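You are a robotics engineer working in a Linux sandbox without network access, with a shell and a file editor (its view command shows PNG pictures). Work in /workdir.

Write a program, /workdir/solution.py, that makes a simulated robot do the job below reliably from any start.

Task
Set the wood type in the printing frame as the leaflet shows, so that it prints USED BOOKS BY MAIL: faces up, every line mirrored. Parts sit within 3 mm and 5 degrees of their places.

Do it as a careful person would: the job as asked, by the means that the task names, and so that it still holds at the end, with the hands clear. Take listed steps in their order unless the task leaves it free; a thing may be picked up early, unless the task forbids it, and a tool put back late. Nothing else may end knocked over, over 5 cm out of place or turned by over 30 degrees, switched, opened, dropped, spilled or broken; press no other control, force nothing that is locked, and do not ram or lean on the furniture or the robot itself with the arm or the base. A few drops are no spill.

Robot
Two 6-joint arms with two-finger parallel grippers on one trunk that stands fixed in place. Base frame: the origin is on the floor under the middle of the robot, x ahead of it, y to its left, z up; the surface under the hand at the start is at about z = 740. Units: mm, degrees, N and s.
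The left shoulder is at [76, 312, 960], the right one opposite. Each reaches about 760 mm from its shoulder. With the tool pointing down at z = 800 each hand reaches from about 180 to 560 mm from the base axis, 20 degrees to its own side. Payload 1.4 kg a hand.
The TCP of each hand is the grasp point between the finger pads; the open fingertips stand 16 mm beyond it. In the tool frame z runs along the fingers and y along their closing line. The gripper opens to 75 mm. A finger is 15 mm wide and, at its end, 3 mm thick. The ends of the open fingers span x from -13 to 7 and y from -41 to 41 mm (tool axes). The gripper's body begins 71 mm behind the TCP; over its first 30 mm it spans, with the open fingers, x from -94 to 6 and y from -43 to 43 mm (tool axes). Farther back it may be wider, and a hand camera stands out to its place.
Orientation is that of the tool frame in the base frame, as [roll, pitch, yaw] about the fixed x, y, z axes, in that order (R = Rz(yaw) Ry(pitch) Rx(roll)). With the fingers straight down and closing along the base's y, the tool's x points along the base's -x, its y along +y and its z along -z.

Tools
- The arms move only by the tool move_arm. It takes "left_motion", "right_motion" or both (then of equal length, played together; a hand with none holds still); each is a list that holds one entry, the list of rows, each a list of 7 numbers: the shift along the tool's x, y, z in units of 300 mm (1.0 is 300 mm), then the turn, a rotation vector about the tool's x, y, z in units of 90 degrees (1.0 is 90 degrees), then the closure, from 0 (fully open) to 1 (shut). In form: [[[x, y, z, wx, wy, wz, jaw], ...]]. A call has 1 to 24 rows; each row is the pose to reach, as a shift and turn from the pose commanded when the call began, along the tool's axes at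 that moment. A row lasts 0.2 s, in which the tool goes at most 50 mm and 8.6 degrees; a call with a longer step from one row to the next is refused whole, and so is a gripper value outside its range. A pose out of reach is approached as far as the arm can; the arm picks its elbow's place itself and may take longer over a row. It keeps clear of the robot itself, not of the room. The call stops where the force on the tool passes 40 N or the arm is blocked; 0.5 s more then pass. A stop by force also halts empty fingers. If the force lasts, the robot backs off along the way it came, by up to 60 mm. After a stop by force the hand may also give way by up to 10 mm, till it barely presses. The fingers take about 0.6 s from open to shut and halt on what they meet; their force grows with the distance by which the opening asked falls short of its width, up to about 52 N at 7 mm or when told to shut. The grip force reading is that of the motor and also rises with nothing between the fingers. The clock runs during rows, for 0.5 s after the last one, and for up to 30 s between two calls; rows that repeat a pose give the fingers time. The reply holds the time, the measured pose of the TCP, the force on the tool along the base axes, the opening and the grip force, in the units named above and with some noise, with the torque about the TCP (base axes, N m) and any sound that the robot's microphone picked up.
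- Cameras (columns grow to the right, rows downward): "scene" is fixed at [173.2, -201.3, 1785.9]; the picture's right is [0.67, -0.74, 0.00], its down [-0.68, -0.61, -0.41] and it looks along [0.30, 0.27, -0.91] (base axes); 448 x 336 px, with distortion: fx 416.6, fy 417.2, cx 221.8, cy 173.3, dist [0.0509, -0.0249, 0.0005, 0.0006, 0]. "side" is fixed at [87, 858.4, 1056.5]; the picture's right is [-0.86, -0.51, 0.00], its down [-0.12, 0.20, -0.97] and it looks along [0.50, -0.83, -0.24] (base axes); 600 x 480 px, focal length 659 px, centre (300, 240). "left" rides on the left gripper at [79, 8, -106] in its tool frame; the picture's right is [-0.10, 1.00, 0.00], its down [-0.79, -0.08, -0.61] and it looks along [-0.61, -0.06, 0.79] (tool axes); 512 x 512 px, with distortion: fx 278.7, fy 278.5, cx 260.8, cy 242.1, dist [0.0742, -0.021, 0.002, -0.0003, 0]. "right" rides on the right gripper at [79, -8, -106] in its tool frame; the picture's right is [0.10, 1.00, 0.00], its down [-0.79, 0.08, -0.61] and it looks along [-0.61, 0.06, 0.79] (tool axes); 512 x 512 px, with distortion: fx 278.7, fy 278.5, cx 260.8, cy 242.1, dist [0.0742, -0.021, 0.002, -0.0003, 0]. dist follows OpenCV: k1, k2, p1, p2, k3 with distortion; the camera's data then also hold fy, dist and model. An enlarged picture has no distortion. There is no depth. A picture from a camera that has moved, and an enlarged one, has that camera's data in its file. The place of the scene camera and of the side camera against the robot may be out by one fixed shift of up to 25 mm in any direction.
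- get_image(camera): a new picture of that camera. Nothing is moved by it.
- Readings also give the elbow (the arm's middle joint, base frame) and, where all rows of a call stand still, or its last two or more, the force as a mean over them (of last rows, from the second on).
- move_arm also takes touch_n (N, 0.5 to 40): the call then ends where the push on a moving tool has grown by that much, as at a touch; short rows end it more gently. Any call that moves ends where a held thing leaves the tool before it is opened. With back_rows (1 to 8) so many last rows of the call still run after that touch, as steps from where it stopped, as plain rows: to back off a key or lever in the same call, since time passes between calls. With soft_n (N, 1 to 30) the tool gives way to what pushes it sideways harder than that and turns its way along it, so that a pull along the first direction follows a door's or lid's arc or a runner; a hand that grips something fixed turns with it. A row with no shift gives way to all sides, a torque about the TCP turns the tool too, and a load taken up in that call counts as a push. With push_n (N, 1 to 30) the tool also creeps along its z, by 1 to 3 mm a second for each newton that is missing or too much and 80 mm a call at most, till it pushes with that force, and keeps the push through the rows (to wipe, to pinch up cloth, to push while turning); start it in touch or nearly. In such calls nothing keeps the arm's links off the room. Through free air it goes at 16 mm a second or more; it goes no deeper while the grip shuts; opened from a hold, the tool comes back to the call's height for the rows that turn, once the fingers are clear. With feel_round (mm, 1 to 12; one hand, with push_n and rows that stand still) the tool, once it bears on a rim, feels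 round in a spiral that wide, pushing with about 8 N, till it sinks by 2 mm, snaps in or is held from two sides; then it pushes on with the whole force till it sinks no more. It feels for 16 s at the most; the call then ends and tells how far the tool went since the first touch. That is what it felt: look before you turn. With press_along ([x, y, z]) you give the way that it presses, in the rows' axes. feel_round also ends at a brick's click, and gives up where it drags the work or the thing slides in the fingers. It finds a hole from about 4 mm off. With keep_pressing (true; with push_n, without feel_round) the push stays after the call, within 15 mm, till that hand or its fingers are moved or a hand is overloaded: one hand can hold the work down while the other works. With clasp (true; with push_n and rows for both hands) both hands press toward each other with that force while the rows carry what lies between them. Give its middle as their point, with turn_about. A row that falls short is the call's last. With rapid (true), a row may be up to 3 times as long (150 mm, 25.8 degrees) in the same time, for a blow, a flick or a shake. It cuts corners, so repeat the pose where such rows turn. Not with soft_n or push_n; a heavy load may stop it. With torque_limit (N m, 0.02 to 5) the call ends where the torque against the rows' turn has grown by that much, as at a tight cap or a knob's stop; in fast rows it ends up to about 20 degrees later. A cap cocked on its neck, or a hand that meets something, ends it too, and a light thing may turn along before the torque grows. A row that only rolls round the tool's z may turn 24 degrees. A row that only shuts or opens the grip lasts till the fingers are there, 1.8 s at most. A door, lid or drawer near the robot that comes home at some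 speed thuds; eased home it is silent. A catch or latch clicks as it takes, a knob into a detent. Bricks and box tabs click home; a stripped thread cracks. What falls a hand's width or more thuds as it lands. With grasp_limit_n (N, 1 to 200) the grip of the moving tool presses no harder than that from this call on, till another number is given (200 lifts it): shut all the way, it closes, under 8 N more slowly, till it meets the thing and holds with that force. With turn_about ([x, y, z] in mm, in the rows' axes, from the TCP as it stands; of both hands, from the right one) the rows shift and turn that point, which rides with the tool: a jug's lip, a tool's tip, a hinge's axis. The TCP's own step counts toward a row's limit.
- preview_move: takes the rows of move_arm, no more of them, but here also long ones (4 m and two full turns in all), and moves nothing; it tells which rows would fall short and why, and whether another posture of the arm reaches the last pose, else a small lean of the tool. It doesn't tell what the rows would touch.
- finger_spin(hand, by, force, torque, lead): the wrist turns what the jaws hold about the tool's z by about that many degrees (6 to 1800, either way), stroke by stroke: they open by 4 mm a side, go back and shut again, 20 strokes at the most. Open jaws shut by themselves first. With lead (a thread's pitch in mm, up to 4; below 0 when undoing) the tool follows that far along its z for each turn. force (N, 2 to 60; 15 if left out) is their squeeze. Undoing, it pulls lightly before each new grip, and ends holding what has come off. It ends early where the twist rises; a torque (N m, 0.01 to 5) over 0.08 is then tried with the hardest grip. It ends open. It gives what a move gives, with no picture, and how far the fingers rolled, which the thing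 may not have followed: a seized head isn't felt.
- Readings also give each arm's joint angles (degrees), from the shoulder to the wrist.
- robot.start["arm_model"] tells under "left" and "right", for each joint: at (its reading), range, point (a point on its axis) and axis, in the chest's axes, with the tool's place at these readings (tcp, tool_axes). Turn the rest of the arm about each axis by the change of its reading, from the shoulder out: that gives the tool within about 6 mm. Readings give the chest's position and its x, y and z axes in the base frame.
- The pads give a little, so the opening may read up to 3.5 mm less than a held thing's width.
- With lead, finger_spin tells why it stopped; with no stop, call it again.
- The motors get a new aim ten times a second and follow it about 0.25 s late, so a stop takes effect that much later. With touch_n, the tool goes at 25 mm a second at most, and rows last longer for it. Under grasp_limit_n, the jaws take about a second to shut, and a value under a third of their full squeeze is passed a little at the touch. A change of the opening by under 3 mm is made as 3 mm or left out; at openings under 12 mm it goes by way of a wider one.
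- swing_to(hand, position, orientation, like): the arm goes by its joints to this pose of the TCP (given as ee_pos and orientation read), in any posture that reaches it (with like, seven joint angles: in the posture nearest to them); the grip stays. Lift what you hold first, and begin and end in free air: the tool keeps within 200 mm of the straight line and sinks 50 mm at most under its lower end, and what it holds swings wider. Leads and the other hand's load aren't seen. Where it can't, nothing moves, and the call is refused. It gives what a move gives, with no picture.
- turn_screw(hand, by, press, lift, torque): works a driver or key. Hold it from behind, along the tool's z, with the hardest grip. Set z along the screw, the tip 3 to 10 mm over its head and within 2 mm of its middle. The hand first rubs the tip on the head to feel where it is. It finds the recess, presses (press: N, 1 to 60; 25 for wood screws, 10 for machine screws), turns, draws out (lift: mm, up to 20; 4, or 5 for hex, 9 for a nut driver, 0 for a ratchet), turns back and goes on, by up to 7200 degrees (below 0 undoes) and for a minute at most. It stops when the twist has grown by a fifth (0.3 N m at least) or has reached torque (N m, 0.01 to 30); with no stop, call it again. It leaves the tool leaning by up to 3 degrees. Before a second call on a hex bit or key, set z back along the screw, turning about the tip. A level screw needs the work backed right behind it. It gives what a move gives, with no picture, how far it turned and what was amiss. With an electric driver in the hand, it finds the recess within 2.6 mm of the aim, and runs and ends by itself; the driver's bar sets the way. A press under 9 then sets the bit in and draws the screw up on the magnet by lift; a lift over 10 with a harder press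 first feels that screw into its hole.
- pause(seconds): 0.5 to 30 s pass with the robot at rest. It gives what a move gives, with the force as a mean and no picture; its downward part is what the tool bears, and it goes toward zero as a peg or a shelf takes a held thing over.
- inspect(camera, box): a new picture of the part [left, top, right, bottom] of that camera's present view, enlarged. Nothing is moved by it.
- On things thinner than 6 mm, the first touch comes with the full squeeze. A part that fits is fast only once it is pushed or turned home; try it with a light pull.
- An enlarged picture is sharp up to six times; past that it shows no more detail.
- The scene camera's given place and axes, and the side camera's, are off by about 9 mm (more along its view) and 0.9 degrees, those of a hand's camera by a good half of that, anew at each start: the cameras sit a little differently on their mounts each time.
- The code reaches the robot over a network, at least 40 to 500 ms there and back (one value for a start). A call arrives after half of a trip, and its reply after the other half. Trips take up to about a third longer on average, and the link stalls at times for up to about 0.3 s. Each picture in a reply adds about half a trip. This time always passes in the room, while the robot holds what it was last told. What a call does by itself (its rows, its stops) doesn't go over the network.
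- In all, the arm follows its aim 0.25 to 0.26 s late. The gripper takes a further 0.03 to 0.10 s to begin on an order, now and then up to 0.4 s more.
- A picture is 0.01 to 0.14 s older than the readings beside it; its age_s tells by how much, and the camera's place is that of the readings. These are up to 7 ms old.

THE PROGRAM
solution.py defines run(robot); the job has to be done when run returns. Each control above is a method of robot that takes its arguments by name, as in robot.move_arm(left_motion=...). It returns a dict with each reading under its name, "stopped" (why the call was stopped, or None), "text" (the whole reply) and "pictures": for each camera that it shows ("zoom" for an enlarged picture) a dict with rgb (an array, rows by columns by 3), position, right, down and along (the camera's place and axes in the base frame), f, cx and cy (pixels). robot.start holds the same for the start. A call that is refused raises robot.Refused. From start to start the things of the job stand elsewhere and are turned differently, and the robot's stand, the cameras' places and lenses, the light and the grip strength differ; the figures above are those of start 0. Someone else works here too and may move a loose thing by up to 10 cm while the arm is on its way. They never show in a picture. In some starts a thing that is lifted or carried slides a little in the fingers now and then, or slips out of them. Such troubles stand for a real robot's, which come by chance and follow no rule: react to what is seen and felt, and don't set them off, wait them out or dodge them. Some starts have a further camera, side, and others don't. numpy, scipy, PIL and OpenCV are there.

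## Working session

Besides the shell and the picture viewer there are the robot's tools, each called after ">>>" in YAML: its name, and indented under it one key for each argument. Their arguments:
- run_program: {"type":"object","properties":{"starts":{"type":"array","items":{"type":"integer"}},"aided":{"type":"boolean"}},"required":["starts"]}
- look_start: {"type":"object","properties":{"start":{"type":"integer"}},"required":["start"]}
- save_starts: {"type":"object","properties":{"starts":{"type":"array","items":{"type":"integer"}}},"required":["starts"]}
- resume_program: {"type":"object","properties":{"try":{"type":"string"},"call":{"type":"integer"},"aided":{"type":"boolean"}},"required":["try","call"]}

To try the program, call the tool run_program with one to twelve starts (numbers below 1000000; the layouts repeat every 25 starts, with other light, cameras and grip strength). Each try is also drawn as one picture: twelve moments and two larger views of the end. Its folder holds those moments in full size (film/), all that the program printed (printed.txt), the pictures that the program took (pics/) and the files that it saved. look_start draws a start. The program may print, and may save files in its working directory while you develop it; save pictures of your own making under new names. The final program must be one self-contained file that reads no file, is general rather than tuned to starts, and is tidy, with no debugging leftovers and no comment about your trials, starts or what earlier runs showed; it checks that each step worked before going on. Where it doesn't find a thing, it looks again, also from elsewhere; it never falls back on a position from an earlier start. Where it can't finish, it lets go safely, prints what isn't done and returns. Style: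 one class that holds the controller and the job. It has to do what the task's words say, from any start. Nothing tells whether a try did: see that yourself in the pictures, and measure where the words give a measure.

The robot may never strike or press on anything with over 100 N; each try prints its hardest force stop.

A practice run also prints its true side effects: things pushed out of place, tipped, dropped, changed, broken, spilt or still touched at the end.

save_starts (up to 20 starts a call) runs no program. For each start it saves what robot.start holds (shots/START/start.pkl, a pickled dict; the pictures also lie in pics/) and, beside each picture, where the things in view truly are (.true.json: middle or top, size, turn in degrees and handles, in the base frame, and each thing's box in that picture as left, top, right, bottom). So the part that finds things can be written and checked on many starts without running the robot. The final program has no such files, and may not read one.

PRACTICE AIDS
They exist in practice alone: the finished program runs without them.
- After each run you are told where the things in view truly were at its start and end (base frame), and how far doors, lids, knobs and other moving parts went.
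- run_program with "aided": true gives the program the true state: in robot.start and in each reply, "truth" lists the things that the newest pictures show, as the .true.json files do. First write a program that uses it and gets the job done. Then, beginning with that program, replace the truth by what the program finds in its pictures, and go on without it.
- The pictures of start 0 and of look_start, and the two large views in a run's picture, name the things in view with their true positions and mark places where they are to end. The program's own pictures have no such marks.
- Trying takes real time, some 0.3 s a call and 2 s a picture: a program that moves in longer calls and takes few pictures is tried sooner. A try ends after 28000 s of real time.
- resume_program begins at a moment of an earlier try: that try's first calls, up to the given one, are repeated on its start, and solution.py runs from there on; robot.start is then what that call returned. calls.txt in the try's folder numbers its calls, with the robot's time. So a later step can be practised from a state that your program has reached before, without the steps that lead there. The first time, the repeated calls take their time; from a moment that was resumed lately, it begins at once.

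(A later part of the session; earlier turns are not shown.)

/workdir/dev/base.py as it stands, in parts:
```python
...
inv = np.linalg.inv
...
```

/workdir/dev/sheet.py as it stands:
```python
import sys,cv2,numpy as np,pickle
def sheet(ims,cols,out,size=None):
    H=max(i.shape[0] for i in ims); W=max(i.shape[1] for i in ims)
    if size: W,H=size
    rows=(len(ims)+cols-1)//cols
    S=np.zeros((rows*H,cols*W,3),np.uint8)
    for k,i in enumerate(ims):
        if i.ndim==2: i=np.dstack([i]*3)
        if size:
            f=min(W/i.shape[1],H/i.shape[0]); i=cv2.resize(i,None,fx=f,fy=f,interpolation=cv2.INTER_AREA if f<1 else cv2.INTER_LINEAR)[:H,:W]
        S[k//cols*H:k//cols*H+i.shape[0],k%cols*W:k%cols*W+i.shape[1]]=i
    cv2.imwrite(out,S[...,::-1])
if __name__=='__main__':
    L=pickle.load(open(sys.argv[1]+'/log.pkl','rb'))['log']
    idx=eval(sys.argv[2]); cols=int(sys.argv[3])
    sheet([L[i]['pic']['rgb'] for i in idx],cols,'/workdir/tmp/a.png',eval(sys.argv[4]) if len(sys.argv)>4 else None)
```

View /workdir/tmp/a.png

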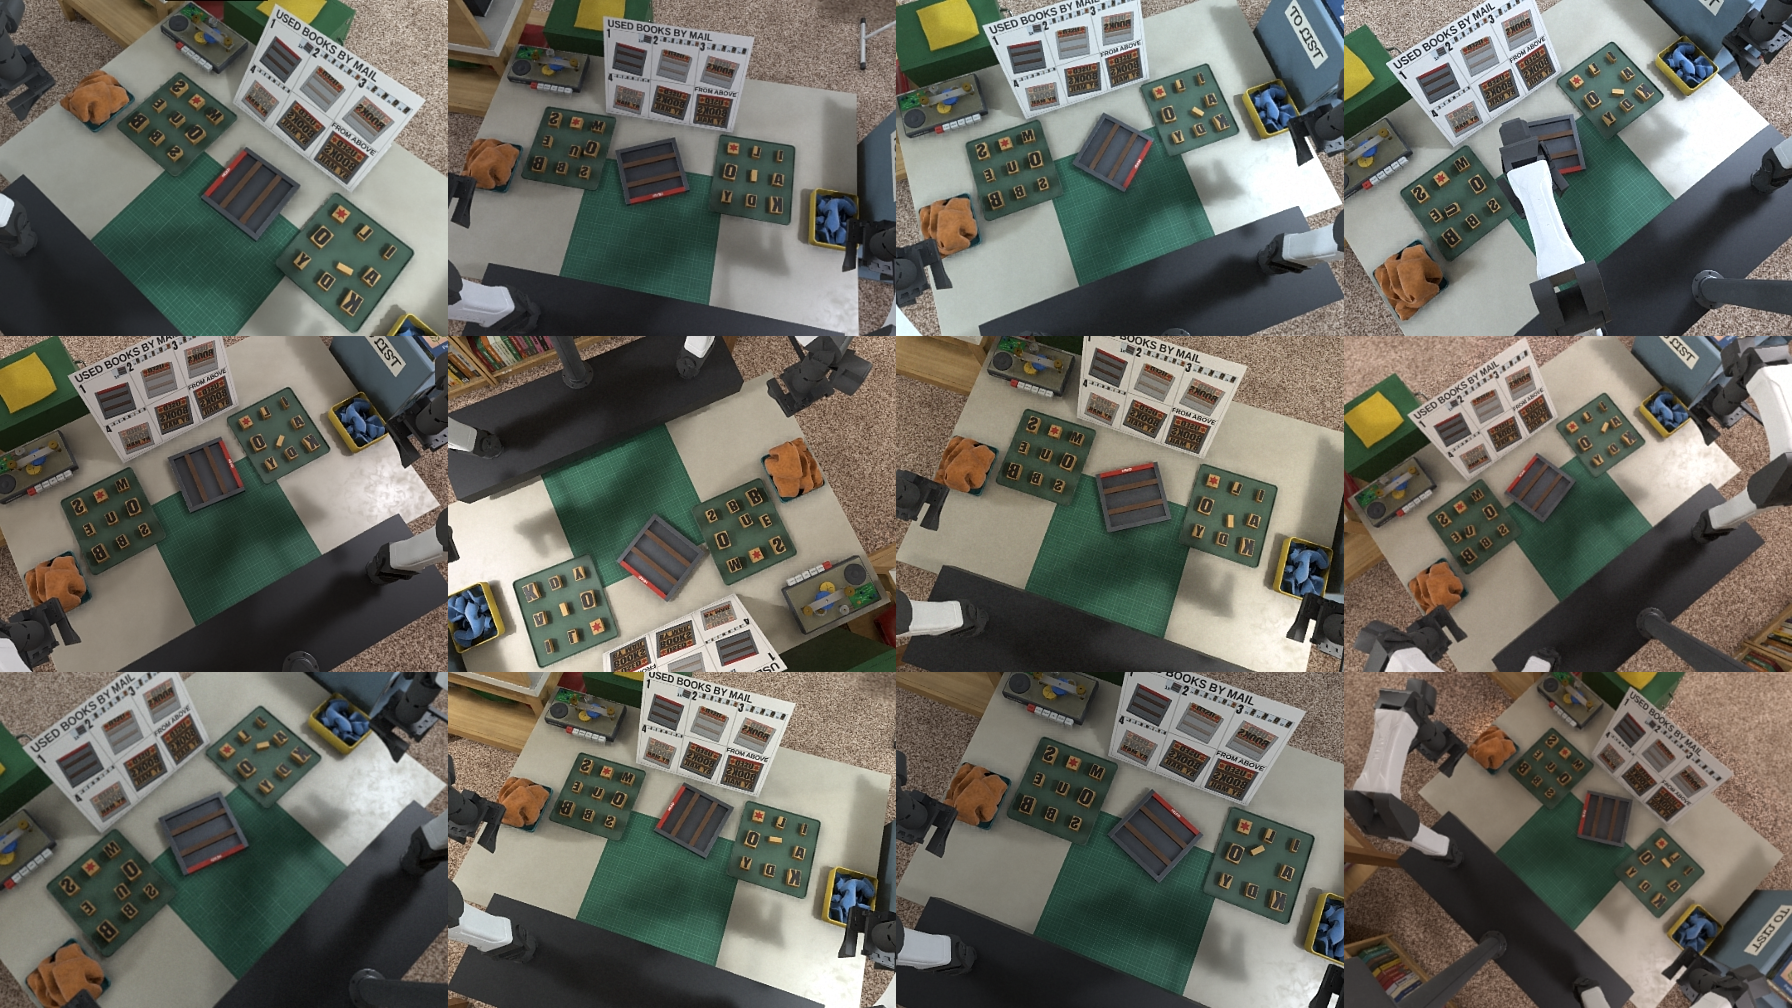

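View /workdir/tmp/b.png

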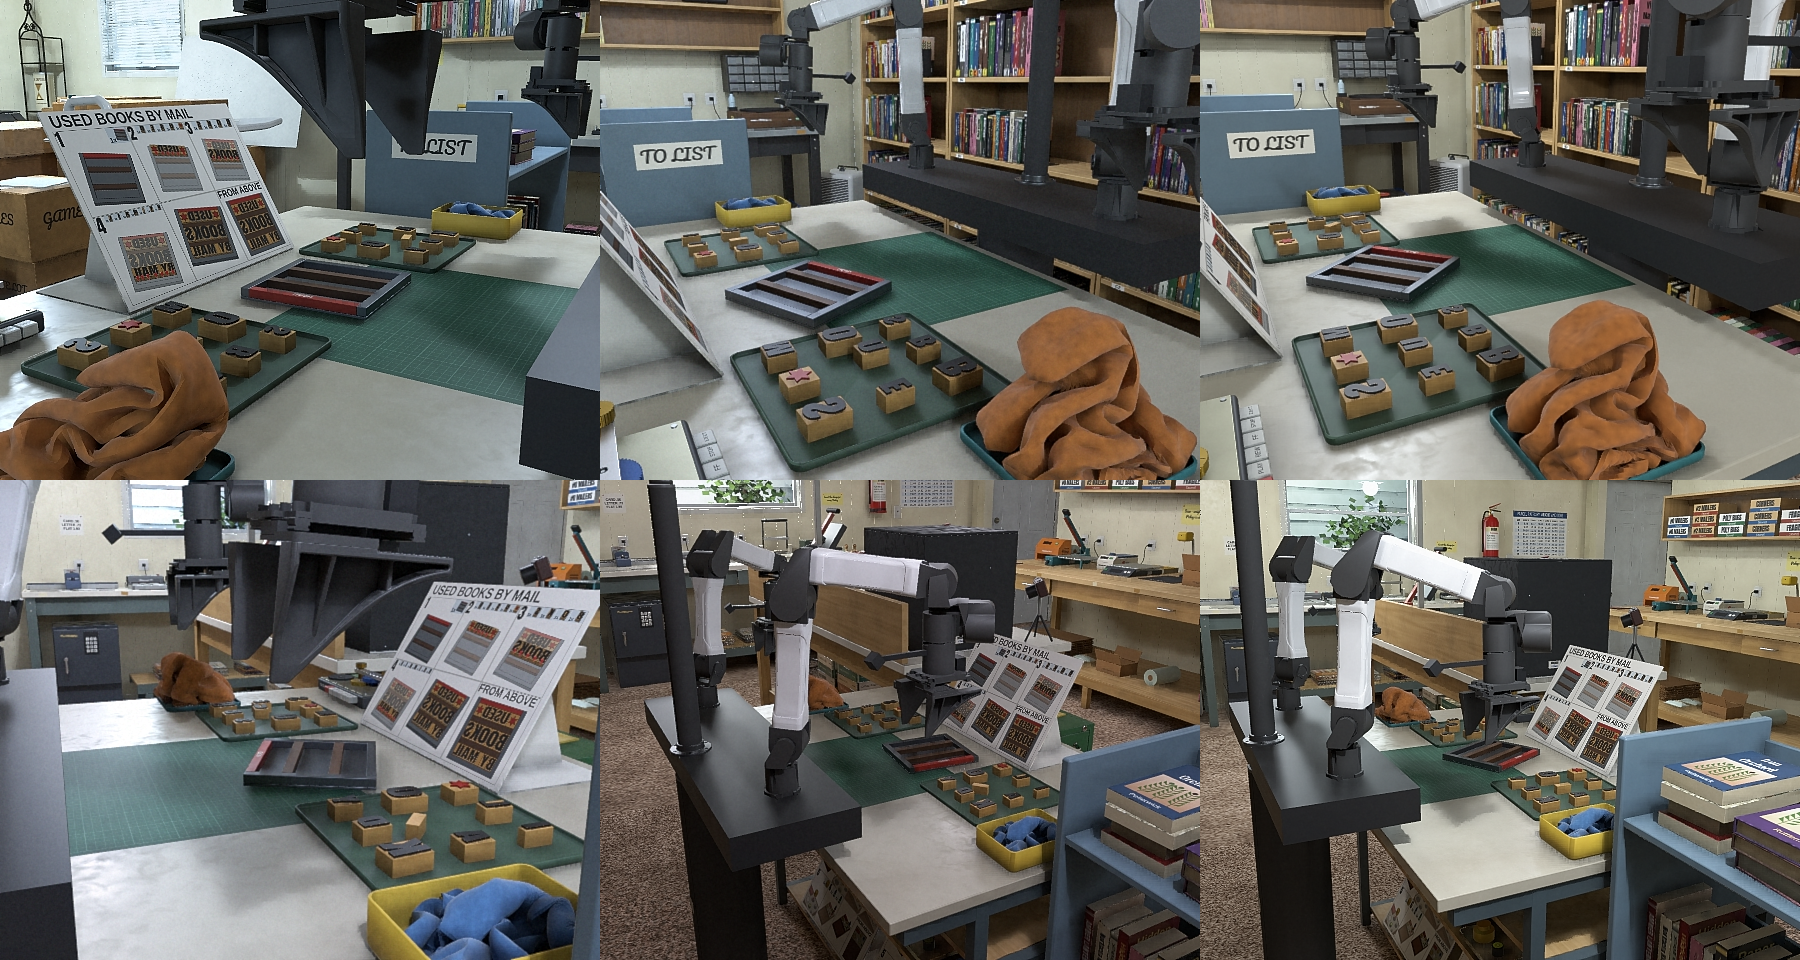

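```bash
cd /workdir; python3 - <<'EOF'
import sys; sys.path.insert(0,'dev')
from sheet import sheet
import cv2,glob,pickle,json
L=pickle.load(open('runs/007_start0/log.pkl','rb'))['log']
F=[l for l in L if l['tag'].startswith('fing')]
for l in F: print(l['cam'],l['tag'],l['box'],l['read'][l['cam']+'_width'],round(l['pic']['f']))
sheet([l['pic']['rgb'] for l in F[:6]],3,'tmp/a.png')
for k in range(12):
    S=pickle.load(open(f'shots/{k}/start.pkl','rb'))
    t=json.load(open(glob.glob(f'shots/{k}/pics/*scene.true.json')[0]))['things']
    print(k,S['chest position'],S['chest axes'][0],[ (x['centre'],x['yaw'],x['foot_top_z']) for x in t if 'frame' in x['name']],S['pictures']['left']['f'],S['pictures']['left']['cx'],S['left_ee_pos'],S['right_ee_pos'])
print(S['arm_model']['left'], S['pictures']['left'].keys())
EOF
```

```text
left fing 75 [140, 130, 400, 390] 74.8 557
left fing 55 [140, 130, 400, 390] 54.6 557
left fing 36 [140, 130, 400, 390] 35.8 557
left fing 20 [140, 130, 400, 390] 19.6 557
right fing 75 [140, 130, 400, 390] 75.0 557
right fing 55 [140, 130, 400, 390] 54.9 557
right fing 36 [140, 130, 400, 390] 36.1 557
right fing 20 [140, 130, 400, 390] 19.9 557
0 [-0.0, 0.2, 959.9] [1.0, -0.0004, 0.0] [([530.0, 22.0, 749.0], 3.0, [740.0, 759.0])] 278.7 260.8 [249.1, 476.6, 1014.4] [273.3, -449.3, 960.7]
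1 [-0.0, -0.1, 959.8] [1.0, 0.0, 0.0] [([520.0, 99.0, 749.0], 114.0, [740.0, 759.0])] 278.7 260.8 [229.4, 501.9, 960.9] [288.8, -424.5, 961.0]
2 [0.1, 0.1, 960.2] [1.0, -0.0004, 0.0] [([501.0, -35.0, 749.0], 131.0, [740.0, 759.0])] 278.7 260.8 [265.3, 457.3, 991.7] [256.9, -468.2, 960.4]
3 [0.0, -0.1, 960.0] [1.0, -0.0004, 0.0] [([518.0, 66.0, 749.0], 64.0, [740.0, 759.0])] 278.7 260.8 [344.2, 194.5, 961.1] [284.1, -427.0, 991.7]
4 [-0.1, 0.1, 960.0] [1.0, -0.0004, 0.0] [([544.0, -45.0, 749.0], 174.0, [740.0, 759.0])] 278.7 260.8 [264.8, 455.5, 960.1] [255.8, -469.3, 1017.1]
5 [0.0, -0.0, 960.0] [1.0, -0.0004, 0.0] [([525.0, 8.0, 749.0], -152.0, [740.0, 759.0])] 278.7 260.8 [261.3, 464.2, 981.3] [262.7, -464.7, 960.7]
6 [0.0, 0.1, 959.8] [1.0, -0.0004, 0.0] [([515.0, 26.0, 749.0], -59.0, [740.0, 759.0])] 278.7 260.8 [249.0, 479.3, 961.1] [271.5, -445.7, 959.6]
7 [-0.0, -0.0, 959.9] [1.0, -0.0004, 0.0] [([521.0, 1.0, 749.0], -75.0, [740.0, 759.0])] 278.7 260.8 [260.0, 461.3, 959.4] [262.5, -463.8, 1016.7]
8 [-0.1, 0.0, 960.0] [1.0, -0.0004, 0.0] [([501.0, -14.0, 749.0], 71.0, [740.0, 759.0])] 278.7 260.8 [262.9, 459.3, 960.1] [257.6, -463.9, 959.9]
9 [0.1, 0.1, 959.9] [1.0, -0.0004, 0.0] [([566.0, 0.0, 749.0], -12.0, [740.0, 759.0])] 278.7 260.8 [251.6, 476.4, 961.0] [271.0, -451.6, 960.5]
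10 [-0.1, 0.1, 960.1] [1.0, -0.0004, 0.0] [([525.0, -19.0, 749.0], -112.0, [740.0, 759.0])] 278.7 260.8 [262.0, 458.5, 959.9] [258.9, -465.8, 958.5]
11 [-0.1, -0.1, 960.1] [1.0, -0.0004, 0.0] [([550.0, 23.0, 749.0], 31.0, [740.0, 759.0])] 278.7 260.8 [249.4, 476.3, 1017.8] [270.1, -446.0, 995.0]
{'at': [-36.88, 4.62, 0.0, 91.19, 83.89, 90.44, -36.72], 'range': [[-148.0, 173.0], [-88.0, 118.0], [0.0, 0.0], [2.0, 175.0], [-88.0, 88.0], [2.0, 178.0], [-118.0, 118.0]], 'point': [[60.0, 300.0, -40.9], [76.0, 312.0, 0.0], [76.0, 312.0, 0.0], [93.0, 324.7, 263.1], [292.8, 474.7, 298.0], [324.7, 498.6, 224.2], [293.1, 475.3, 188.7]], 'axis': [[0.0, 0.0, -1.0], [-0.6002, 0.7999, 0.0], [0.0, 0.0, 0.0], [-0.6002, 0.7999, 0.0], [-0.6002, 0.7999, 0.0], [0.7999, 0.6001, 0.0053], [0.0004, -0.0093, 1.0]], 'slides': [False, False, False, False, False, False, False], 'tcp': [249.1, 476.4, 57.8], 'tool_axes': [[-1.0, -0.0028, 0.0003], [-0.0027, 1.0, 0.0093], [-0.0004, 0.0093, -1.0]]} dict_keys(['position', 'right', 'down', 'along', 'f', 'cx', 'cy', 'fy', 'dist', 'model', 'age_s', 'rgb'])
```

View /workdir/tmp/a.png

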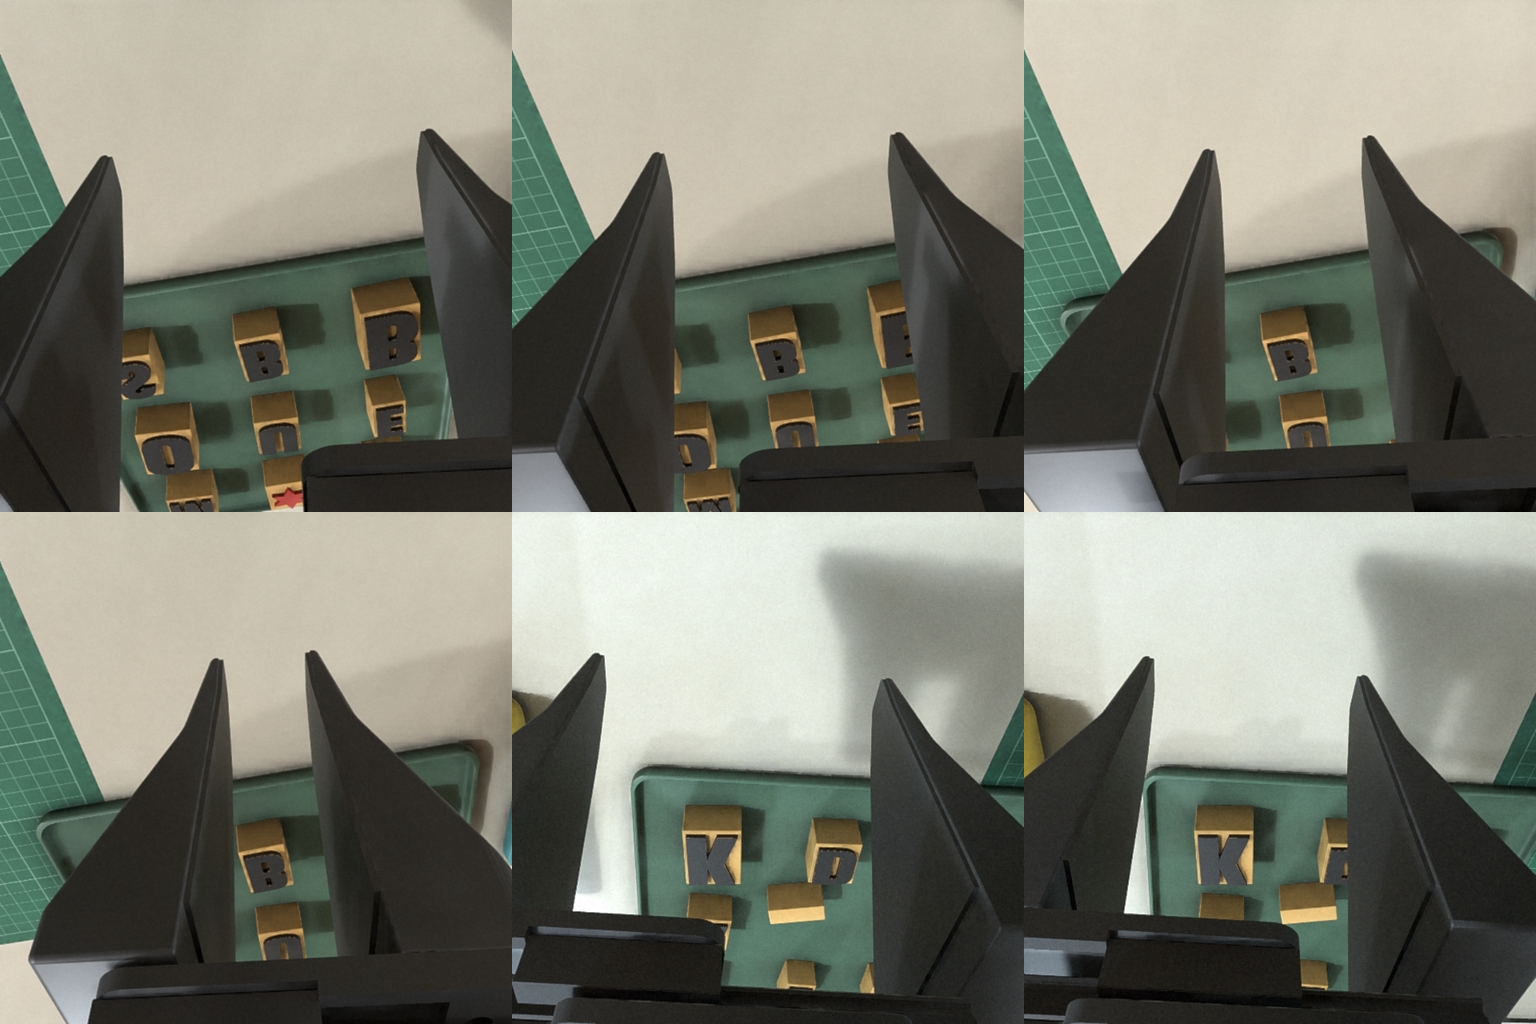

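```bash
mkdir -p /workdir/src; cd /workdir; cat > src/a_geom.py <<'EOF'
"""Sets wood type in a printing frame so that it prints USED BOOKS BY MAIL.

Lengths are in mm. A pose is a 4 x 4 matrix. The frame's x runs along its rows and its y toward
the HEAD rail; a block's x runs across its letter, its y toward the letter's top, its z to the face.
"""
from itertools import product
from types import SimpleNamespace as NS

import cv2
import numpy as np
from numpy.linalg import inv, norm
from scipy.optimize import least_squares
from scipy.spatial.transform import Rotation

# The forme as the leaflet shows it from above: each row's y, its blocks' depth, letters and widths.
LINES = [(58.6, 36, "*DESU*", (32, 27, 21, 24, 28, 32)),
         (0.0, 48, "SKOOB", (29, 33, 35, 35, 32)),
         (-58.6, 36, "LIAM YB", (22, 13, 29, 34, 15, 26, 25))]
SYMMETRIC = "*OI "
BODY_H, TYPE_H = 20.0, 23.0
FLOOR, RIM, HALF_ROW, PLAY = 7.0, 19.0, 83.0, 0.6
TABLE = 740.0

# Mirrored outlines, in per cent of the half size of the letter.
GLYPHS = {
    "*": "0,-93 -28,-44 -89,-46 -56,0 -89,46 -28,44 0,93 28,44 89,46 56,0 89,-46 28,-44",
    "A": "-100,-100 -63,100 63,100 100,-100 29,-100 23,-68 -23,-68 -29,-100/-17,-35 17,-35 0,70",
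    "B": "-68,-91 -89,-76 -100,-49 -100,-25 -92,-6 -78,5 -55,11 -83,21 -95,34 -95,64 -85,82 -64,94 "
         "-34,100 100,100 100,-100 -21,-100 -46,-97/20,-66 20,-7 -10,-8 -20,-17 -20,-52 -12,-62/"
         "20,24 20,69 -4,69 -15,63 -15,33 -5,25",
    "D": "-78,-87 -95,-66 -100,-39 -100,61 -89,80 -68,93 -36,100 100,100 100,-100 -25,-100 -51,-97/"
         "18,-65 18,66 -12,63 -20,51 -20,-54 -12,-62",
    "E": "-100,-100 -100,-61 -1,-61 -1,-15 -90,-15 -90,23 -1,23 -1,61 -94,61 -94,100 100,100 100,-100",
    "I": "-100,-100 -100,100 100,100 100,-100",
    "K": "-100,-100 -48,8 -90,100 -13,100 23,22 23,100 100,100 100,-100 23,-100 23,-8 -20,-100",
    "L": "-100,-100 -100,-65 0,-65 0,100 100,100 100,-100",
    "M": "-100,-100 -100,100 -22,100 0,-24 22,100 100,100 100,-100 53,-100 53,38 23,-100 -23,-100 "
         "-53,38 -53,-100",
    "O": "-42,-97 -74,-87 -90,-73 -100,-50 -100,50 -90,75 -74,87 -42,97 0,100 42,97 74,87 90,75 "
         "100,50 100,-50 90,-73 74,-87 42,-97 0,-100/0,-64 14,-60 19,-50 19,50 14,60 0,64 -14,60 "
         "-19,50 -19,-50 -14,-60",
    "S": "-31,-100 -67,-91 -86,-78 -100,-55 -100,-28 -91,-15 -77,-3 11,41 21,53 11,63 -6,64 -16,56 "
         "-16,42 -96,42 -96,56 -84,78 -62,92 -23,100 23,100 62,92 85,80 97,61 97,39 75,15 -9,-27 "
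         "-19,-38 -19,-58 -3,-64 14,-61 19,-53 19,-25 99,-25 98,-58 85,-79 62,-92 22,-100",
    "U": "-75,-87 -93,-70 -100,-52 -100,100 -21,100 -21,-50 -14,-61 0,-64 14,-61 21,-50 21,100 "
         "100,100 100,-52 93,-70 75,-87 39,-97 0,-100 -39,-97",
    "Y": "-37,-100 -37,-33 -100,100 -23,100 0,35 23,100 100,100 37,-33 37,-100",
}

# Materials and their colours as log(red / green), log(blue / green).
GROUND, STEEL, BROWN, RED, WOOD, INK = range(6)
CHROMA = np.array([[-.3, -.15], [-.02, .05], [.26, -.2], [.95, -.12], [.23, -.5], [0, 0]])
PALE = np.array([.02, -.07])


# ---------------------------------------------------------------- geometry

def pose(R=np.eye(3), p=(0, 0, 0)):
    T = np.eye(4)
    T[:3, :3], T[:3, 3] = R, p
    return T


def shift(*p):
    return pose(p=p)


def rotation(vector):
    return cv2.Rodrigues(np.asarray(vector, float))[0]


def about(axis, degrees):
    return rotation(np.radians(degrees) * np.eye(3)["xyz".index(axis)])


def turn_of(T):
    return Rotation.from_matrix(T[:3, :3]).as_rotvec(degrees=True)


def yaw_of(T):
    return np.degrees(np.arctan2(T[1, 0] - T[0, 1], T[0, 0] + T[1, 1]))


def tilt_of(T):
    return np.degrees(np.arccos(np.clip(T[2, 2], -1, 1)))


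def apply(T, points):
    return np.asarray(points, float) @ T[:3, :3].T + T[:3, 3]


def nudge(T, d):
    """T shifted (mm) and turned (degrees) in its own axes."""
    return T @ pose(rotation(np.radians(d[3:])), d[:3])


def offset(A, B):
    """The nudge that takes A to B."""
    D = inv(A) @ B
    return np.r_[D[:3, 3], turn_of(D)]


def downward(yaw, tilt=0):
    """A hand's orientation: fingers down, then leaning away from the camera's side by tilt."""
    return about("z", yaw) @ np.diag([-1., 1., -1.]) @ about("y", -tilt)


def angle_about(axis, a, b):
    return np.arctan2(axis @ np.cross(a, b), a @ b - (a @ axis) * (b @ axis))


# ---------------------------------------------------------------- arm kinematics

JOINTS = [0, 1, 3, 4, 5, 6]
JOINT_MARGIN = np.radians([10, 5, 14, 3, 10, 5])
BEAM_FRONT, BEAM_TOP = 140.0, 930.0
HAND = np.array([[x, y, z] for x, y, z in product((10, -94), (-60, 60), (-71, -150))] + [[100, 0, -106]])


def make_chain(model, chest):
    axes = np.array(model["axis"])[JOINTS] @ chest[:3, :3].T
    axes /= norm(axes, axis=1, keepdims=True)
    points = apply(chest, np.array(model["point"])[JOINTS])
    tip = chest @ pose(Rotation.from_matrix(np.transpose(model["tool_axes"])).as_matrix(), model["tcp"])
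    return NS(at=np.radians(model["at"])[JOINTS], limits=np.radians(model["range"])[JOINTS], axes=axes,
              points=points, tip=tip, wrist=points[4] + axes[4] * (axes[4] @ (points[5] - points[4])))


def forward(chain, q):
    """The tool's pose, and the lever (m) of the hand's weight about each joint."""
    T, axes, points = np.eye(4), [], []
    for axis, point, angle in zip(chain.axes, chain.points, q - chain.at):
        axes.append(T[:3, :3] @ axis)
        points.append(apply(T, point))
        R = rotation(axis * angle)
        T = T @ pose(R, point - R @ point)
    T = T @ chain.tip
    axes, reach = np.array(axes), apply(T, [-40, 0, -110]) - np.array(points)
    return T, (axes[:, 1] * reach[:, 0] - axes[:, 0] * reach[:, 1]) / 1000


def inverse(chain, T):
    """Joint angles for a pose of the tool, elbow up; the arm is stretched out if that is too far."""
    (swivel, pitch, _, _, lean, roll), (base, shoulder, elbow, knuckle, _, _) = chain.axes, chain.points
    M = T @ inv(chain.tip)
    wrist = apply(M, chain.wrist) - base
    d1 = angle_about(swivel, chain.wrist - base, wrist)
    back = rotation(-swivel * d1)
    R = back @ M[:3, :3]
    now = angle_about(lean, pitch, roll)
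    d5 = np.sign(now) * np.arccos(np.clip(pitch @ R @ roll, -1, 1)) - now
    d234 = angle_about(pitch, rotation(lean * d5) @ roll, R @ roll)
    d6 = angle_about(roll, lean, rotation(-lean * d5) @ rotation(-pitch * d234) @ R @ lean)
    span = back @ wrist + base + rotation(pitch * d234) @ (knuckle - chain.wrist) - shoulder
    upper, fore = elbow - shoulder, knuckle - elbow
    now = angle_about(pitch, upper, fore)
    cosine = (span @ span - upper @ upper - fore @ fore) / (2 * norm(upper) * norm(fore))
    d3 = np.sign(now) * np.arccos(np.clip(cosine, -1, 1)) - now
    d2 = angle_about(pitch, upper + rotation(pitch * d3) @ fore, span)
    return (chain.at + [d1, d2, d3, d234 - d2 - d3, d5, d6] + np.pi) % (2 * np.pi) - np.pi


def joint_error(chain, flaws, q):
    """True minus read joint angles: a fixed offset plus the sag under the hand's weight."""
    return np.radians(flaws[:6] + np.r_[0, flaws[6:9], 0, 0] * forward(chain, q)[1])


def true_pose(chain, flaws, q, T):
    """Where something on the hand truly is that the readings put at T."""
    return forward(chain, q + joint_error(chain, flaws, q))[0] @ inv(forward(chain, q)[0]) @ T

EOF
cat > src/b_vision.py <<'EOF'

# ---------------------------------------------------------------- models of the things

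def line_points(a, b, step, margin):
    length = norm(b - a)
    count = int(round((length - 2 * margin) / step))
    if count < 1:
        count, margin = 1, 0
    along = margin + (np.arange(count) + .5) / count * (length - 2 * margin)
    return np.hstack([a + np.outer(along / length, b - a), np.tile((b - a) / length, (count, 1))])


def make_shape(boxes, step, bevel, glyph=(), ink=INK):
    """Boxes (low corner, high corner, material) and a raised letter, with points along their edges."""
    low, high = (np.array([box[k] for box in boxes], float) for k in (0, 1))
    points = []
    for (lo, hi), axis, corner in product(zip(low, high), range(3), range(4)):
        a = np.where([(corner >> ((k - axis - 1) % 3)) & 1 for k in range(3)], hi - bevel, lo + bevel)
        b = a.copy()
        a[axis], b[axis] = lo[axis], hi[axis]
        points.append(line_points(a, b, min(step, (hi[axis] - lo[axis]) / 5), 1.2))
    face = None
    if glyph:
        face = np.zeros((501, 501), np.uint8)
        cv2.fillPoly(face, [np.round((g * 10 + 250) * 16).astype(np.int32) for g in glyph], 1, shift=4)
        for outline, z in product(glyph, (BODY_H, TYPE_H)):
            points += [line_points(np.r_[a, z], np.r_[b, z], step, .3)
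                       for a, b in zip(outline, np.roll(outline, -1, 0))]
    points = np.vstack(points)
    return NS(low=low, high=high, stuff=np.array([box[2] for box in boxes]), glyph=glyph, face=face, ink=ink,
              corners=np.array(list(product(*zip(low.min(0), high.max(0))))),
              points=points[:, :3], tangents=points[:, 3:])


def frame_shape():
    x, y, inner = HALF_ROW + 14, 91, 77
    boxes = [((-x, -y, 4), (x, y, FLOOR), STEEL),
             ((-x, -y, FLOOR), (-HALF_ROW, y, RIM), STEEL), ((HALF_ROW, -y, FLOOR), (x, y, RIM), STEEL)]
    for near, far, stuff in ((-y, -inner, STEEL), (-40.3, -24.3, BROWN), (24.3, 40.3, BROWN), (inner, y, RED)):
        boxes.append(((-HALF_ROW, near, FLOOR), (HALF_ROW, far, RIM), stuff))
    return make_shape(boxes, 4, .15)


def block_shape(letter, width, depth):
    size = np.array([width - 4, depth - 5]) / 200
    glyph = [np.array([point.split(",") for point in outline.split()], float) * size
             for outline in GLYPHS.get(letter, "").split("/") if outline]
    box = ((-width / 2, -depth / 2, 0), (width / 2, depth / 2, BODY_H), WOOD)
    shape = make_shape([box], 2, .2, glyph, RED if letter == "*" else INK)
    shape.letter, shape.width, shape.depth = letter, width, depth
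    shape.name = {"*": "star", " ": "blank"}.get(letter, ("large " if depth > 40 else "") + letter)
    return shape


def finger_points(opening, sign, grow=0.0):
    """The corners of one finger in the tool's axes."""
    section = [(6, 0, 16), (-7, 0, 16), (6, 4, 16), (-7, 4, 16), (6, 0, -60), (6, 28, -60), (-80, 0, -60), (-80, 28, -60)]
    return np.array([(x + grow * np.sign(x), sign * (opening / 2 + y + (grow if y else -grow)), z + grow)
                     for x, y, z in section])


def cast(bodies, eye, directions):
    """Distance, material and face of the first surface that each ray meets."""
    count = len(directions)
    best, stuff, face = np.full(count, np.inf), np.full(count, GROUND), np.zeros(count, int)
    for k, body in enumerate(bodies):
        shape, R = body.shape, body.T[:3, :3]
        start, way = (eye - body.T[:3, 3]) @ R, directions @ R
        way = np.where(np.abs(way) < 1e-9, 1e-9, way)
        a, b = (shape.low - start) / way[:, None], (shape.high - start) / way[:, None]
        near = np.minimum(a, b)
        t = near.max(2)
        t[(t > np.maximum(a, b).min(2)) | (t < 0)] = np.inf
        rows, box = np.arange(count), t.argmin(1)
        hit = t[rows, box] < best
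        best[hit], stuff[hit] = t[rows, box][hit], shape.stuff[box][hit]
        face[hit] = (near[rows, box].argmax(1) + 3 * box + 30 * k + 1)[hit]
        if shape.glyph:
            t = (np.linspace(TYPE_H, BODY_H, 9) - start[2]) / way[:, 2:]
            cell = np.clip(np.round((start[:2] + t[..., None] * way[:, None, :2]) * 10 + 250), 0, 500).astype(int)
            t = np.where((shape.face[cell[..., 1], cell[..., 0]] > 0) & (t > 0), t, np.inf).min(1)
            hit = t <= np.minimum(best + 1e-6, 1e9)
            best[hit], stuff[hit], face[hit] = t[hit], shape.ink, -1
    return best, stuff, face


# ---------------------------------------------------------------- pictures

def camera_pose(picture):
    axes = np.transpose([picture["right"], picture["down"], picture["along"]])
    return pose(Rotation.from_matrix(axes).as_matrix(), picture["position"])


def make_view(picture, T, gain):
    rgb = (np.asarray(picture["rgb"]) * gain).astype(np.float32)
    return NS(rgb=rgb, T=T, f=float(picture["f"]), c=np.array([picture["cx"], picture["cy"]]) - .5,
              free=np.ones(rgb.shape[:2], np.float32))


def project(view, points):
    C = apply(inv(view.T), points)
    return C[..., :2] / np.maximum(C[..., 2:], 1e-3) * view.f + view.c


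def rays(view, uv):
    way = np.concatenate([(uv - view.c) / view.f, np.ones(uv.shape[:-1] + (1,))], -1) @ view.T[:3, :3].T
    return way / norm(way, axis=-1, keepdims=True)


def sample(image, uv):
    uv = uv.astype(np.float32)
    return cv2.remap(image, uv[..., 0], uv[..., 1], cv2.INTER_LINEAR, borderMode=cv2.BORDER_CONSTANT)


def blank_out(view, points):
    hull = cv2.convexHull(np.clip(project(view, points), -1e4, 1e4).astype(np.int32))
    cv2.fillConvexPoly(view.free, hull, 0)


def chroma(rgb):
    return np.log((rgb[..., ::2] + 4) / (rgb[..., 1:2] + 4))


def white_balance(rgb):
    """Gains that give the picture's bright parts the colour of the pale table."""
    pixels = np.asarray(rgb, np.float32).reshape(-1, 3)
    pixels = pixels[pixels.max(1) < 250]
    cast_off = np.median(chroma(pixels[pixels[:, 1] >= np.percentile(pixels[:, 1], 70)]), 0) - PALE
    return np.exp(-np.insert(np.clip(cast_off, -.25, .25), 1, 0))


def woodness(rgb):
    """1 on bare wood, 0 on ink, steel, trays and table."""
    red, blue = np.moveaxis(chroma(rgb), -1, 0)
    return np.clip(np.minimum.reduce([(-blue - .12) / .25, (red + .15) / .17, (.75 - red) / .2]), 0, 1)


def rectify(view, centre, half, res):
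    """The picture as a level map about centre, and where that map is valid."""
    ticks = np.arange(-int(half / res), int(half / res) + 1) * res
    x, y = np.meshgrid(ticks, ticks)
    uv = project(view, np.stack([x, y, 0 * x], -1) + centre)
    pixels = view.f * res / norm(centre - view.T[:3, 3])
    image = cv2.GaussianBlur(view.rgb, (0, 0), pixels / 2.5) if pixels > 1.3 else view.rgb
    return sample(image, uv), sample(view.free, uv) > .99


# ---------------------------------------------------------------- fitting a model's edges

def visible_edges(view, body, others, held):
    """The model's edge points that show cleanly, with the materials on their two sides."""
    points, eye = body.shape.points, view.T[:3, 3]
    uv = project(view, apply(body.T, points))
    distance = norm(apply(body.T, points) - eye, axis=1)
    tangent = project(view, apply(body.T, points + .1 * body.shape.tangents)) - uv
    size = norm(tangent, axis=1)
    normal = tangent[:, ::-1] * [1, -1] / np.maximum(size, 1e-9)[:, None]
    keep = (uv > 4).all(1) & (uv < np.array(view.free.shape[::-1]) - 5).all(1) & (size > .025 * view.f / distance)
    if not held:
        keep &= sample(view.free, uv[None])[0] > .99
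    i = np.flatnonzero(keep)
    near = .45 * view.f / distance[i]
    far = np.maximum(2.2, near * 1.5)
    probes = uv[i] + np.stack([-far, -near, 0 * near, near, far])[..., None] * normal[i]
    depth, stuff, face = (a.reshape(5, -1) for a in cast([body, *others], eye, rays(view, probes).reshape(-1, 3)))
    clean = (depth[2] > distance[i] - 1.3) & (stuff[0] == stuff[1]) & (stuff[3] == stuff[4]) & (face[1] != face[3])
    clean &= (stuff[1] != stuff[3]) | ((face[0] == face[1]) & (face[3] == face[4]))
    return NS(points=points[i[clean]], normal=normal[i[clean]], change=CHROMA[stuff[3][clean]] - CHROMA[stuff[1][clean]])


def find_edges(view, uv, edges, reach):
    """For each point, the way along its normal to the picture's best matching edge, and a weight."""
    step = max(.5, reach / 12)
    count = int(np.ceil(reach / step)) + 4
    ticks = np.arange(-count, count + 1) * step
    normal = edges.normal[:, None]
    line = uv[:, None] + ticks[:, None] * normal
    profile = np.mean([sample(view.rgb, line + k * step * normal[..., ::-1] * [1, -1]) for k in (-3, -1.5, 0, 1.5, 3)], 0)
    profile = cv2.blur(profile, (3, 1))
    slope = norm(profile[:, 5:-3] - profile[:, 3:-5], axis=2) / 2
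    power = (edges.change ** 2).sum(1)
    plain = power < .12
    seen = chroma(profile[:, 8:]) - chroma(profile[:, :-8])
    match = np.clip((seen * edges.change[:, None]).sum(2) / np.maximum(power, 1e-3)[:, None] * 1.6, 0, 1) ** 2
    match[plain] = 1
    ticks = ticks[4:-4]
    score = np.sqrt(slope / (profile[:, 4:-4].mean(2) + 25)) * match * np.exp(-.5 * (ticks / reach) ** 2)
    score[:, 1:-1] *= (slope[:, 1:-1] >= slope[:, 2:]) & (slope[:, 1:-1] >= slope[:, :-2])
    rows, peak = np.arange(len(uv)), score[:, 1:-1].argmax(1) + 1
    before, top, after = (slope[rows, peak + k] for k in (-1, 0, 1))
    way = ticks[peak] + step * np.clip(.5 * (before - after) / np.minimum(before - 2 * top + after, -1e-6), -1, 1)
    weight = np.clip(score[rows, peak] / .25, 0, 1) ** 2 * np.where(plain, .25 if reach < 4 else .02, 1)
    return way, weight, plain


def fit(view, shape, T, sigma, reach, others=(), held=False):
    """Move a model from T till its edges lie on the picture's.

    sigma tells how far T may be off (mm, degrees), reach how far (mm) edges are sought. The score is the
    share of the coloured edges that were found where the model has them.
    """
    body = NS(shape=shape, T=T.copy(), score=0., info=None)
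    prior = np.diag(1 / np.square(sigma, dtype=float))
    scale = view.f / norm(T[:3, 3] - view.T[:3, 3])
    reach = max(2., reach * scale)
    for window in [*np.geomspace(reach, 2, 2 + int(2 * np.log2(reach / 2))), 2]:
        edges = visible_edges(view, body, others, held)
        if len(edges.points) < 20:
            return body
        normal = edges.normal
        uv = project(view, apply(body.T, edges.points))
        way, weight, plain = find_edges(view, uv, edges, window)
        goal = (uv * normal).sum(1) + way
        for spread in window / np.arange(1, 5):
            C = apply(inv(view.T) @ body.T, edges.points)
            miss = goal - (project(view, apply(body.T, edges.points)) * normal).sum(1)
            pull = np.c_[normal, -(normal * C[:, :2]).sum(1) / C[:, 2]] * (view.f / C[:, 2:])
            pull = pull @ view.T[:3, :3].T @ body.T[:3, :3]
            J = np.c_[pull, np.radians(np.cross(edges.points, pull))]
            w = weight / (1 + (miss / spread) ** 2) ** 2 / (2 * spread) ** 2
            body.info = J.T @ (J * w[:, None]) + prior
            body.T = nudge(body.T, np.linalg.solve(body.info, J.T @ (w * miss) - prior @ offset(T, body.T)))
    found = (np.abs(miss) < max(1, .35 * scale)) * np.minimum(1, 2 * weight)
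    body.score = found[~plain].sum() / max(20, (~plain).sum())
    return body


# ---------------------------------------------------------------- finding things

def match_frame(view, centre, half, yaws):
    """The likeliest poses of the frame about centre, by its red rail and brown reglets."""
    res = 2.5
    image, valid = rectify(view, centre + [0, 0, RIM - 2], half + 140, res)
    redness = np.where(valid, np.clip(chroma(image)[..., 0], -.15, .7) * (1 - woodness(image)), 0).astype(np.float32)
    x, y = np.meshgrid(*[np.arange(-56, 57) * res] * 2)
    found = []
    for yaw in yaws:
        u, v, _ = np.moveaxis(np.stack([x, y, 0 * x], -1) @ about("z", yaw), -1, 0)
        inside = (np.abs(u) < HALF_ROW + 14) & (np.abs(v) < 97)
        template = (np.abs(u) < HALF_ROW) * (.7 * (np.abs(v - 84) < 7) + .33 * (np.abs(np.abs(v) - 32.3) < 8))
        template = (template - template[inside].mean()) * inside
        scores = cv2.matchTemplate(redness, template.astype(np.float32), cv2.TM_CCORR)
        _, score, _, at = cv2.minMaxLoc(scores)
        found.append((score, pose(about("z", yaw), centre + np.r_[(np.array(at) - len(scores) // 2) * res, 0])))
    return [T for _, T in sorted(found, key=lambda item: -item[0])]


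def match_blocks(view, centre, half, options):
    """Rank (shape, orientation) options for a block that rests near centre by the pattern of its wood."""
    res, size = 1.25, 34
    eye, level = view.T[:3, 3], centre + [0, 0, BODY_H]
    steps = int(half / res)
    image, valid = rectify(view, level, (size + steps + .5) * res, res)
    wood = np.where(valid, woodness(image), .15).astype(np.float32)
    side = 2 * size + 1
    patches = np.lib.stride_tricks.sliding_window_view(wood, (side, side)).reshape(-1, side * side)

    def on_map(T, points):
        way = apply(T, points) - eye
        spot = (eye + way * ((level[2] - eye[2]) / way[:, 2:]) - level)[:, :2] / res + size
        return np.round((spot * 2 + .5) * 16).astype(np.int32)

    poses, templates, masks = [], [], []
    for shape, R in options:
        T = pose(R, centre - R @ [0, 0, BODY_H / 2])
        T[2, 3] += centre[2] - apply(T, shape.corners)[:, 2].min()
        canvas = np.zeros((2 * side, 2 * side), np.uint8)
        cv2.fillConvexPoly(canvas, cv2.convexHull(on_map(T, shape.corners)), 255, shift=4)
        masks.append(cv2.dilate(canvas[::2, ::2], np.ones((7, 7))).ravel() > 0)
        if shape.glyph and R[:, 2] @ (eye - T[:3, 3]) > BODY_H * 2:
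            for z in (BODY_H + 1, TYPE_H):
                cv2.fillPoly(canvas, [on_map(T, np.c_[g, np.full(len(g), z)]) for g in shape.glyph], 0, shift=4)
        templates.append(cv2.blur(cv2.resize(canvas, (side, side), interpolation=cv2.INTER_AREA), (3, 3)).ravel())
        poses.append(T)
    masks, templates = np.array(masks, np.float32), np.array(templates, np.float32)
    areas = masks.sum(1, keepdims=True)
    templates = (templates - (templates * masks).sum(1, keepdims=True) / areas) * masks
    spread = masks @ (patches ** 2).T - (masks @ patches.T) ** 2 / areas
    scores = templates @ patches.T / norm(templates, axis=1, keepdims=True) / np.sqrt(np.maximum(spread, .02 * areas))
    ranked = []
    for k in np.argsort(-scores.max(1)):
        row, column = divmod(scores[k].argmax(), 2 * steps + 1)
        ranked.append(NS(shape=options[k][0], score=scores[k].max(),
                         T=shift((column - steps) * res, (row - steps) * res, 0) @ poses[k]))
    return ranked


def recognise(view, centre, half, options, others=()):
    """The block that best explains the picture near centre, or None."""
    tried = []
    ranked = match_blocks(view, centre, half, options)
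    for guess in ranked:
        if len(tried) == 4 or guess.score < max(.4, ranked[0].score - .12):
            break
        if any(b.shape is guess.shape and norm(offset(b.T, guess.T)[3:]) < 25 for b in tried):
            continue
        block = fit(view, guess.shape, guess.T, [8, 8, 5, 2, 2, 10], 3, others)
        block.rank = block.score + guess.score
        tried.append(block)
    best = max(tried, key=lambda b: b.rank, default=None)
    return best if best and best.score > .6 else None


def wood_patches(view, centre, half):
    """The middles of the patches of wood in a picture that are about the size of a block."""
    res = 1.5
    image, valid = rectify(view, centre + [0, 0, BODY_H - 4], half, res)
    mask = cv2.morphologyEx(((woodness(image) > .6) & valid).astype(np.uint8), cv2.MORPH_CLOSE, np.ones((5, 5)))
    _, _, stats, _ = cv2.connectedComponentsWithStats(mask)
    middles = []
    for x, y, w, h, area in stats[1:]:
        if area * res ** 2 > 80 and 12 < max(w, h) * res < 150:
            columns, rows = (int(np.ceil(extent * res / 75)) for extent in (w, h))
            for i, j in product(range(columns), range(rows)):
                cell = np.array([x + w * (i + .5) / columns, y + h * (j + .5) / rows]) - len(mask) / 2
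                middles.append(centre + np.r_[cell * res, 0])
    return middles


def fingertips(view, guesses):
    """The pixels of the two dark fingertips against a bright ground, or None."""
    grey = cv2.GaussianBlur(view.rgb.mean(2), (0, 0), .8)
    scale = view.f / 150
    tips = []
    for sign, (u, v) in zip((-1, 1), guesses):
        left, right = (int(np.clip(u + k * 13 * scale, 0, grey.shape[1])) for k in (-1, 1))
        top, bottom = (int(np.clip(v + k * scale, 0, grey.shape[0])) for k in (-14, 18))
        patch = grey[top:bottom, left:right]
        dark, bright = np.percentile(patch[-3:], 5), np.median(patch[:10])
        _, labels = cv2.connectedComponents((patch < (dark + bright) / 2).astype(np.uint8))
        finger = labels == labels[-1, patch[-1].argmin()]
        row = np.flatnonzero(finger.any(1))[0]
        if bright < 1.7 * dark or row < 3 or row > len(patch) - 8:
            return None
        tips.append([left + np.argwhere(finger[row:row + int(.6 * scale) + 1])[:, 1].mean(), top + row - .5])
    return np.array(tips)

EOF
cat > dev/lib.py <<'EOF'
import sys,time,pickle,glob; sys.path.insert(0,'/workdir/dev')
for f in ('a_geom','b_vision'): exec(open(f'/workdir/src/{f}.py').read())
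from sheet import sheet
np.set_printoptions(precision=2,suppress=True,linewidth=200)
def overlay(view, bodies, S=1.5, others=(), held=False):
    im=cv2.resize(np.clip(view.rgb*(.6+.4*view.free[...,None]),0,255).astype(np.uint8),None,fx=S,fy=S,interpolation=cv2.INTER_CUBIC)
    for b in bodies:
        if b is None: continue
        e=visible_edges(view,b,[o for o in [*others,*bodies] if o is not b and o is not None],True)
        for u in project(view,apply(b.T,e.points)):
            cv2.circle(im,tuple(np.round(((u+.5)*S-.5)*16).astype(int).tolist()),14,(0,255,0),-1,shift=4)
    return im
def readT(r,h): return pose(Rotation.from_euler('xyz', r[h + '_orientation'], degrees=True).as_matrix(), r[h + '_ee_pos'])
SH={}
for y,d,ls,ws in LINES:
    for l,w in zip(ls,ws): SH[l,d]=block_shape(l,w,d)
EOF
cat > dev/t1.py <<'EOF'
exec(open('/workdir/dev/lib.py').read())
S=pickle.load(open('/workdir/shots/0/start.pkl','rb'))
ch=make_chain(S['arm_model']['right'],pose(np.array(S['chest axes']).T,S['chest position']))
rng=np.random.default_rng(0); t=time.time(); e=[]
for k in range(500):
    q=np.radians(rng.uniform([-60,0,15,-80,50,-110],[60,70,120,80,130,110]))
    T=forward(ch,q)[0]; q2=inverse(ch,T); e.append(np.degrees(q2-q))
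print(np.abs(e).max(0),np.median(np.abs(e),0),time.time()-t)
# fingertips
L=pickle.load(open('/workdir/runs/007_start0/log.pkl','rb'))['log']
for h in ('left','right'):
    obs=[]
    for l in L:
        if l['tag'].startswith('fing') and l['cam']==h:
            X=inv(readT(l['read'],h))@camera_pose(l['pic']); v=make_view(l['pic'],X,1.); w=l['read'][h+'_width']
            P=np.array([[5.5,s*(w/2+1),15.5] for s in (-1,1)])
            tips=fingertips(v,project(v,P)); print(tips.ravel(), white_balance(l['pic']['rgb'])); obs.append((v,P,tips))
    def r(p,a=0):
        return np.r_[np.concatenate([(project(NS(T=nudge(v.T,p[:6]),f=v.f,c=v.c),P+a*p[6]*np.sign(P)*[0,1,0])-tips).ravel() for v,P,tips in obs])/.4,p[:6]/[6,6,6,.5,.5,.5]]
    for a in (0,1):
        s=least_squares(r,np.zeros(7),args=(a,)); print(h,s.x,s.fun.std()*.4)
EOF
python3 dev/t1.py
```

```text
[0.07 0.1  0.2  0.1  0.06 0.05] [0. 0. 0. 0. 0. 0.] 0.179887056350708
[ 38.25 145.5  428.72 127.5 ] [0.98 1.   1.02]
[145.1  151.5  385.92 131.5 ] [0.98 1.   1.02]
[183.68 148.5  345.94 134.5 ] [0.98 1.   1.02]
[216.37 145.5  311.89 137.5 ] [0.98 1.   1.02]
left [-51.08   1.79  45.76   1.57  24.38   1.94   0.  ] 8.941121594242459
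left [-43.31   0.1   53.03   1.43  22.5    1.64  -3.01] 8.115738047881711
[ 84.59 140.5  374.93 166.5 ] [1.05 1.   0.98]
[122.25 143.5  338.71 163.5 ] [1.04 1.   0.98]
[158.33 146.5  304.25 159.5 ] [1.04 1.   0.98]
[188.33 149.5  274.88 157.5 ] [1.05 1.   0.98]
right [ 2.52  1.91 -4.56  0.01 -0.02 -0.41  0.  ] 0.6696862544660617
right [ 2.41  2.33 -8.1   0.    0.04 -0.41  0.69] 0.27094087373583914
```

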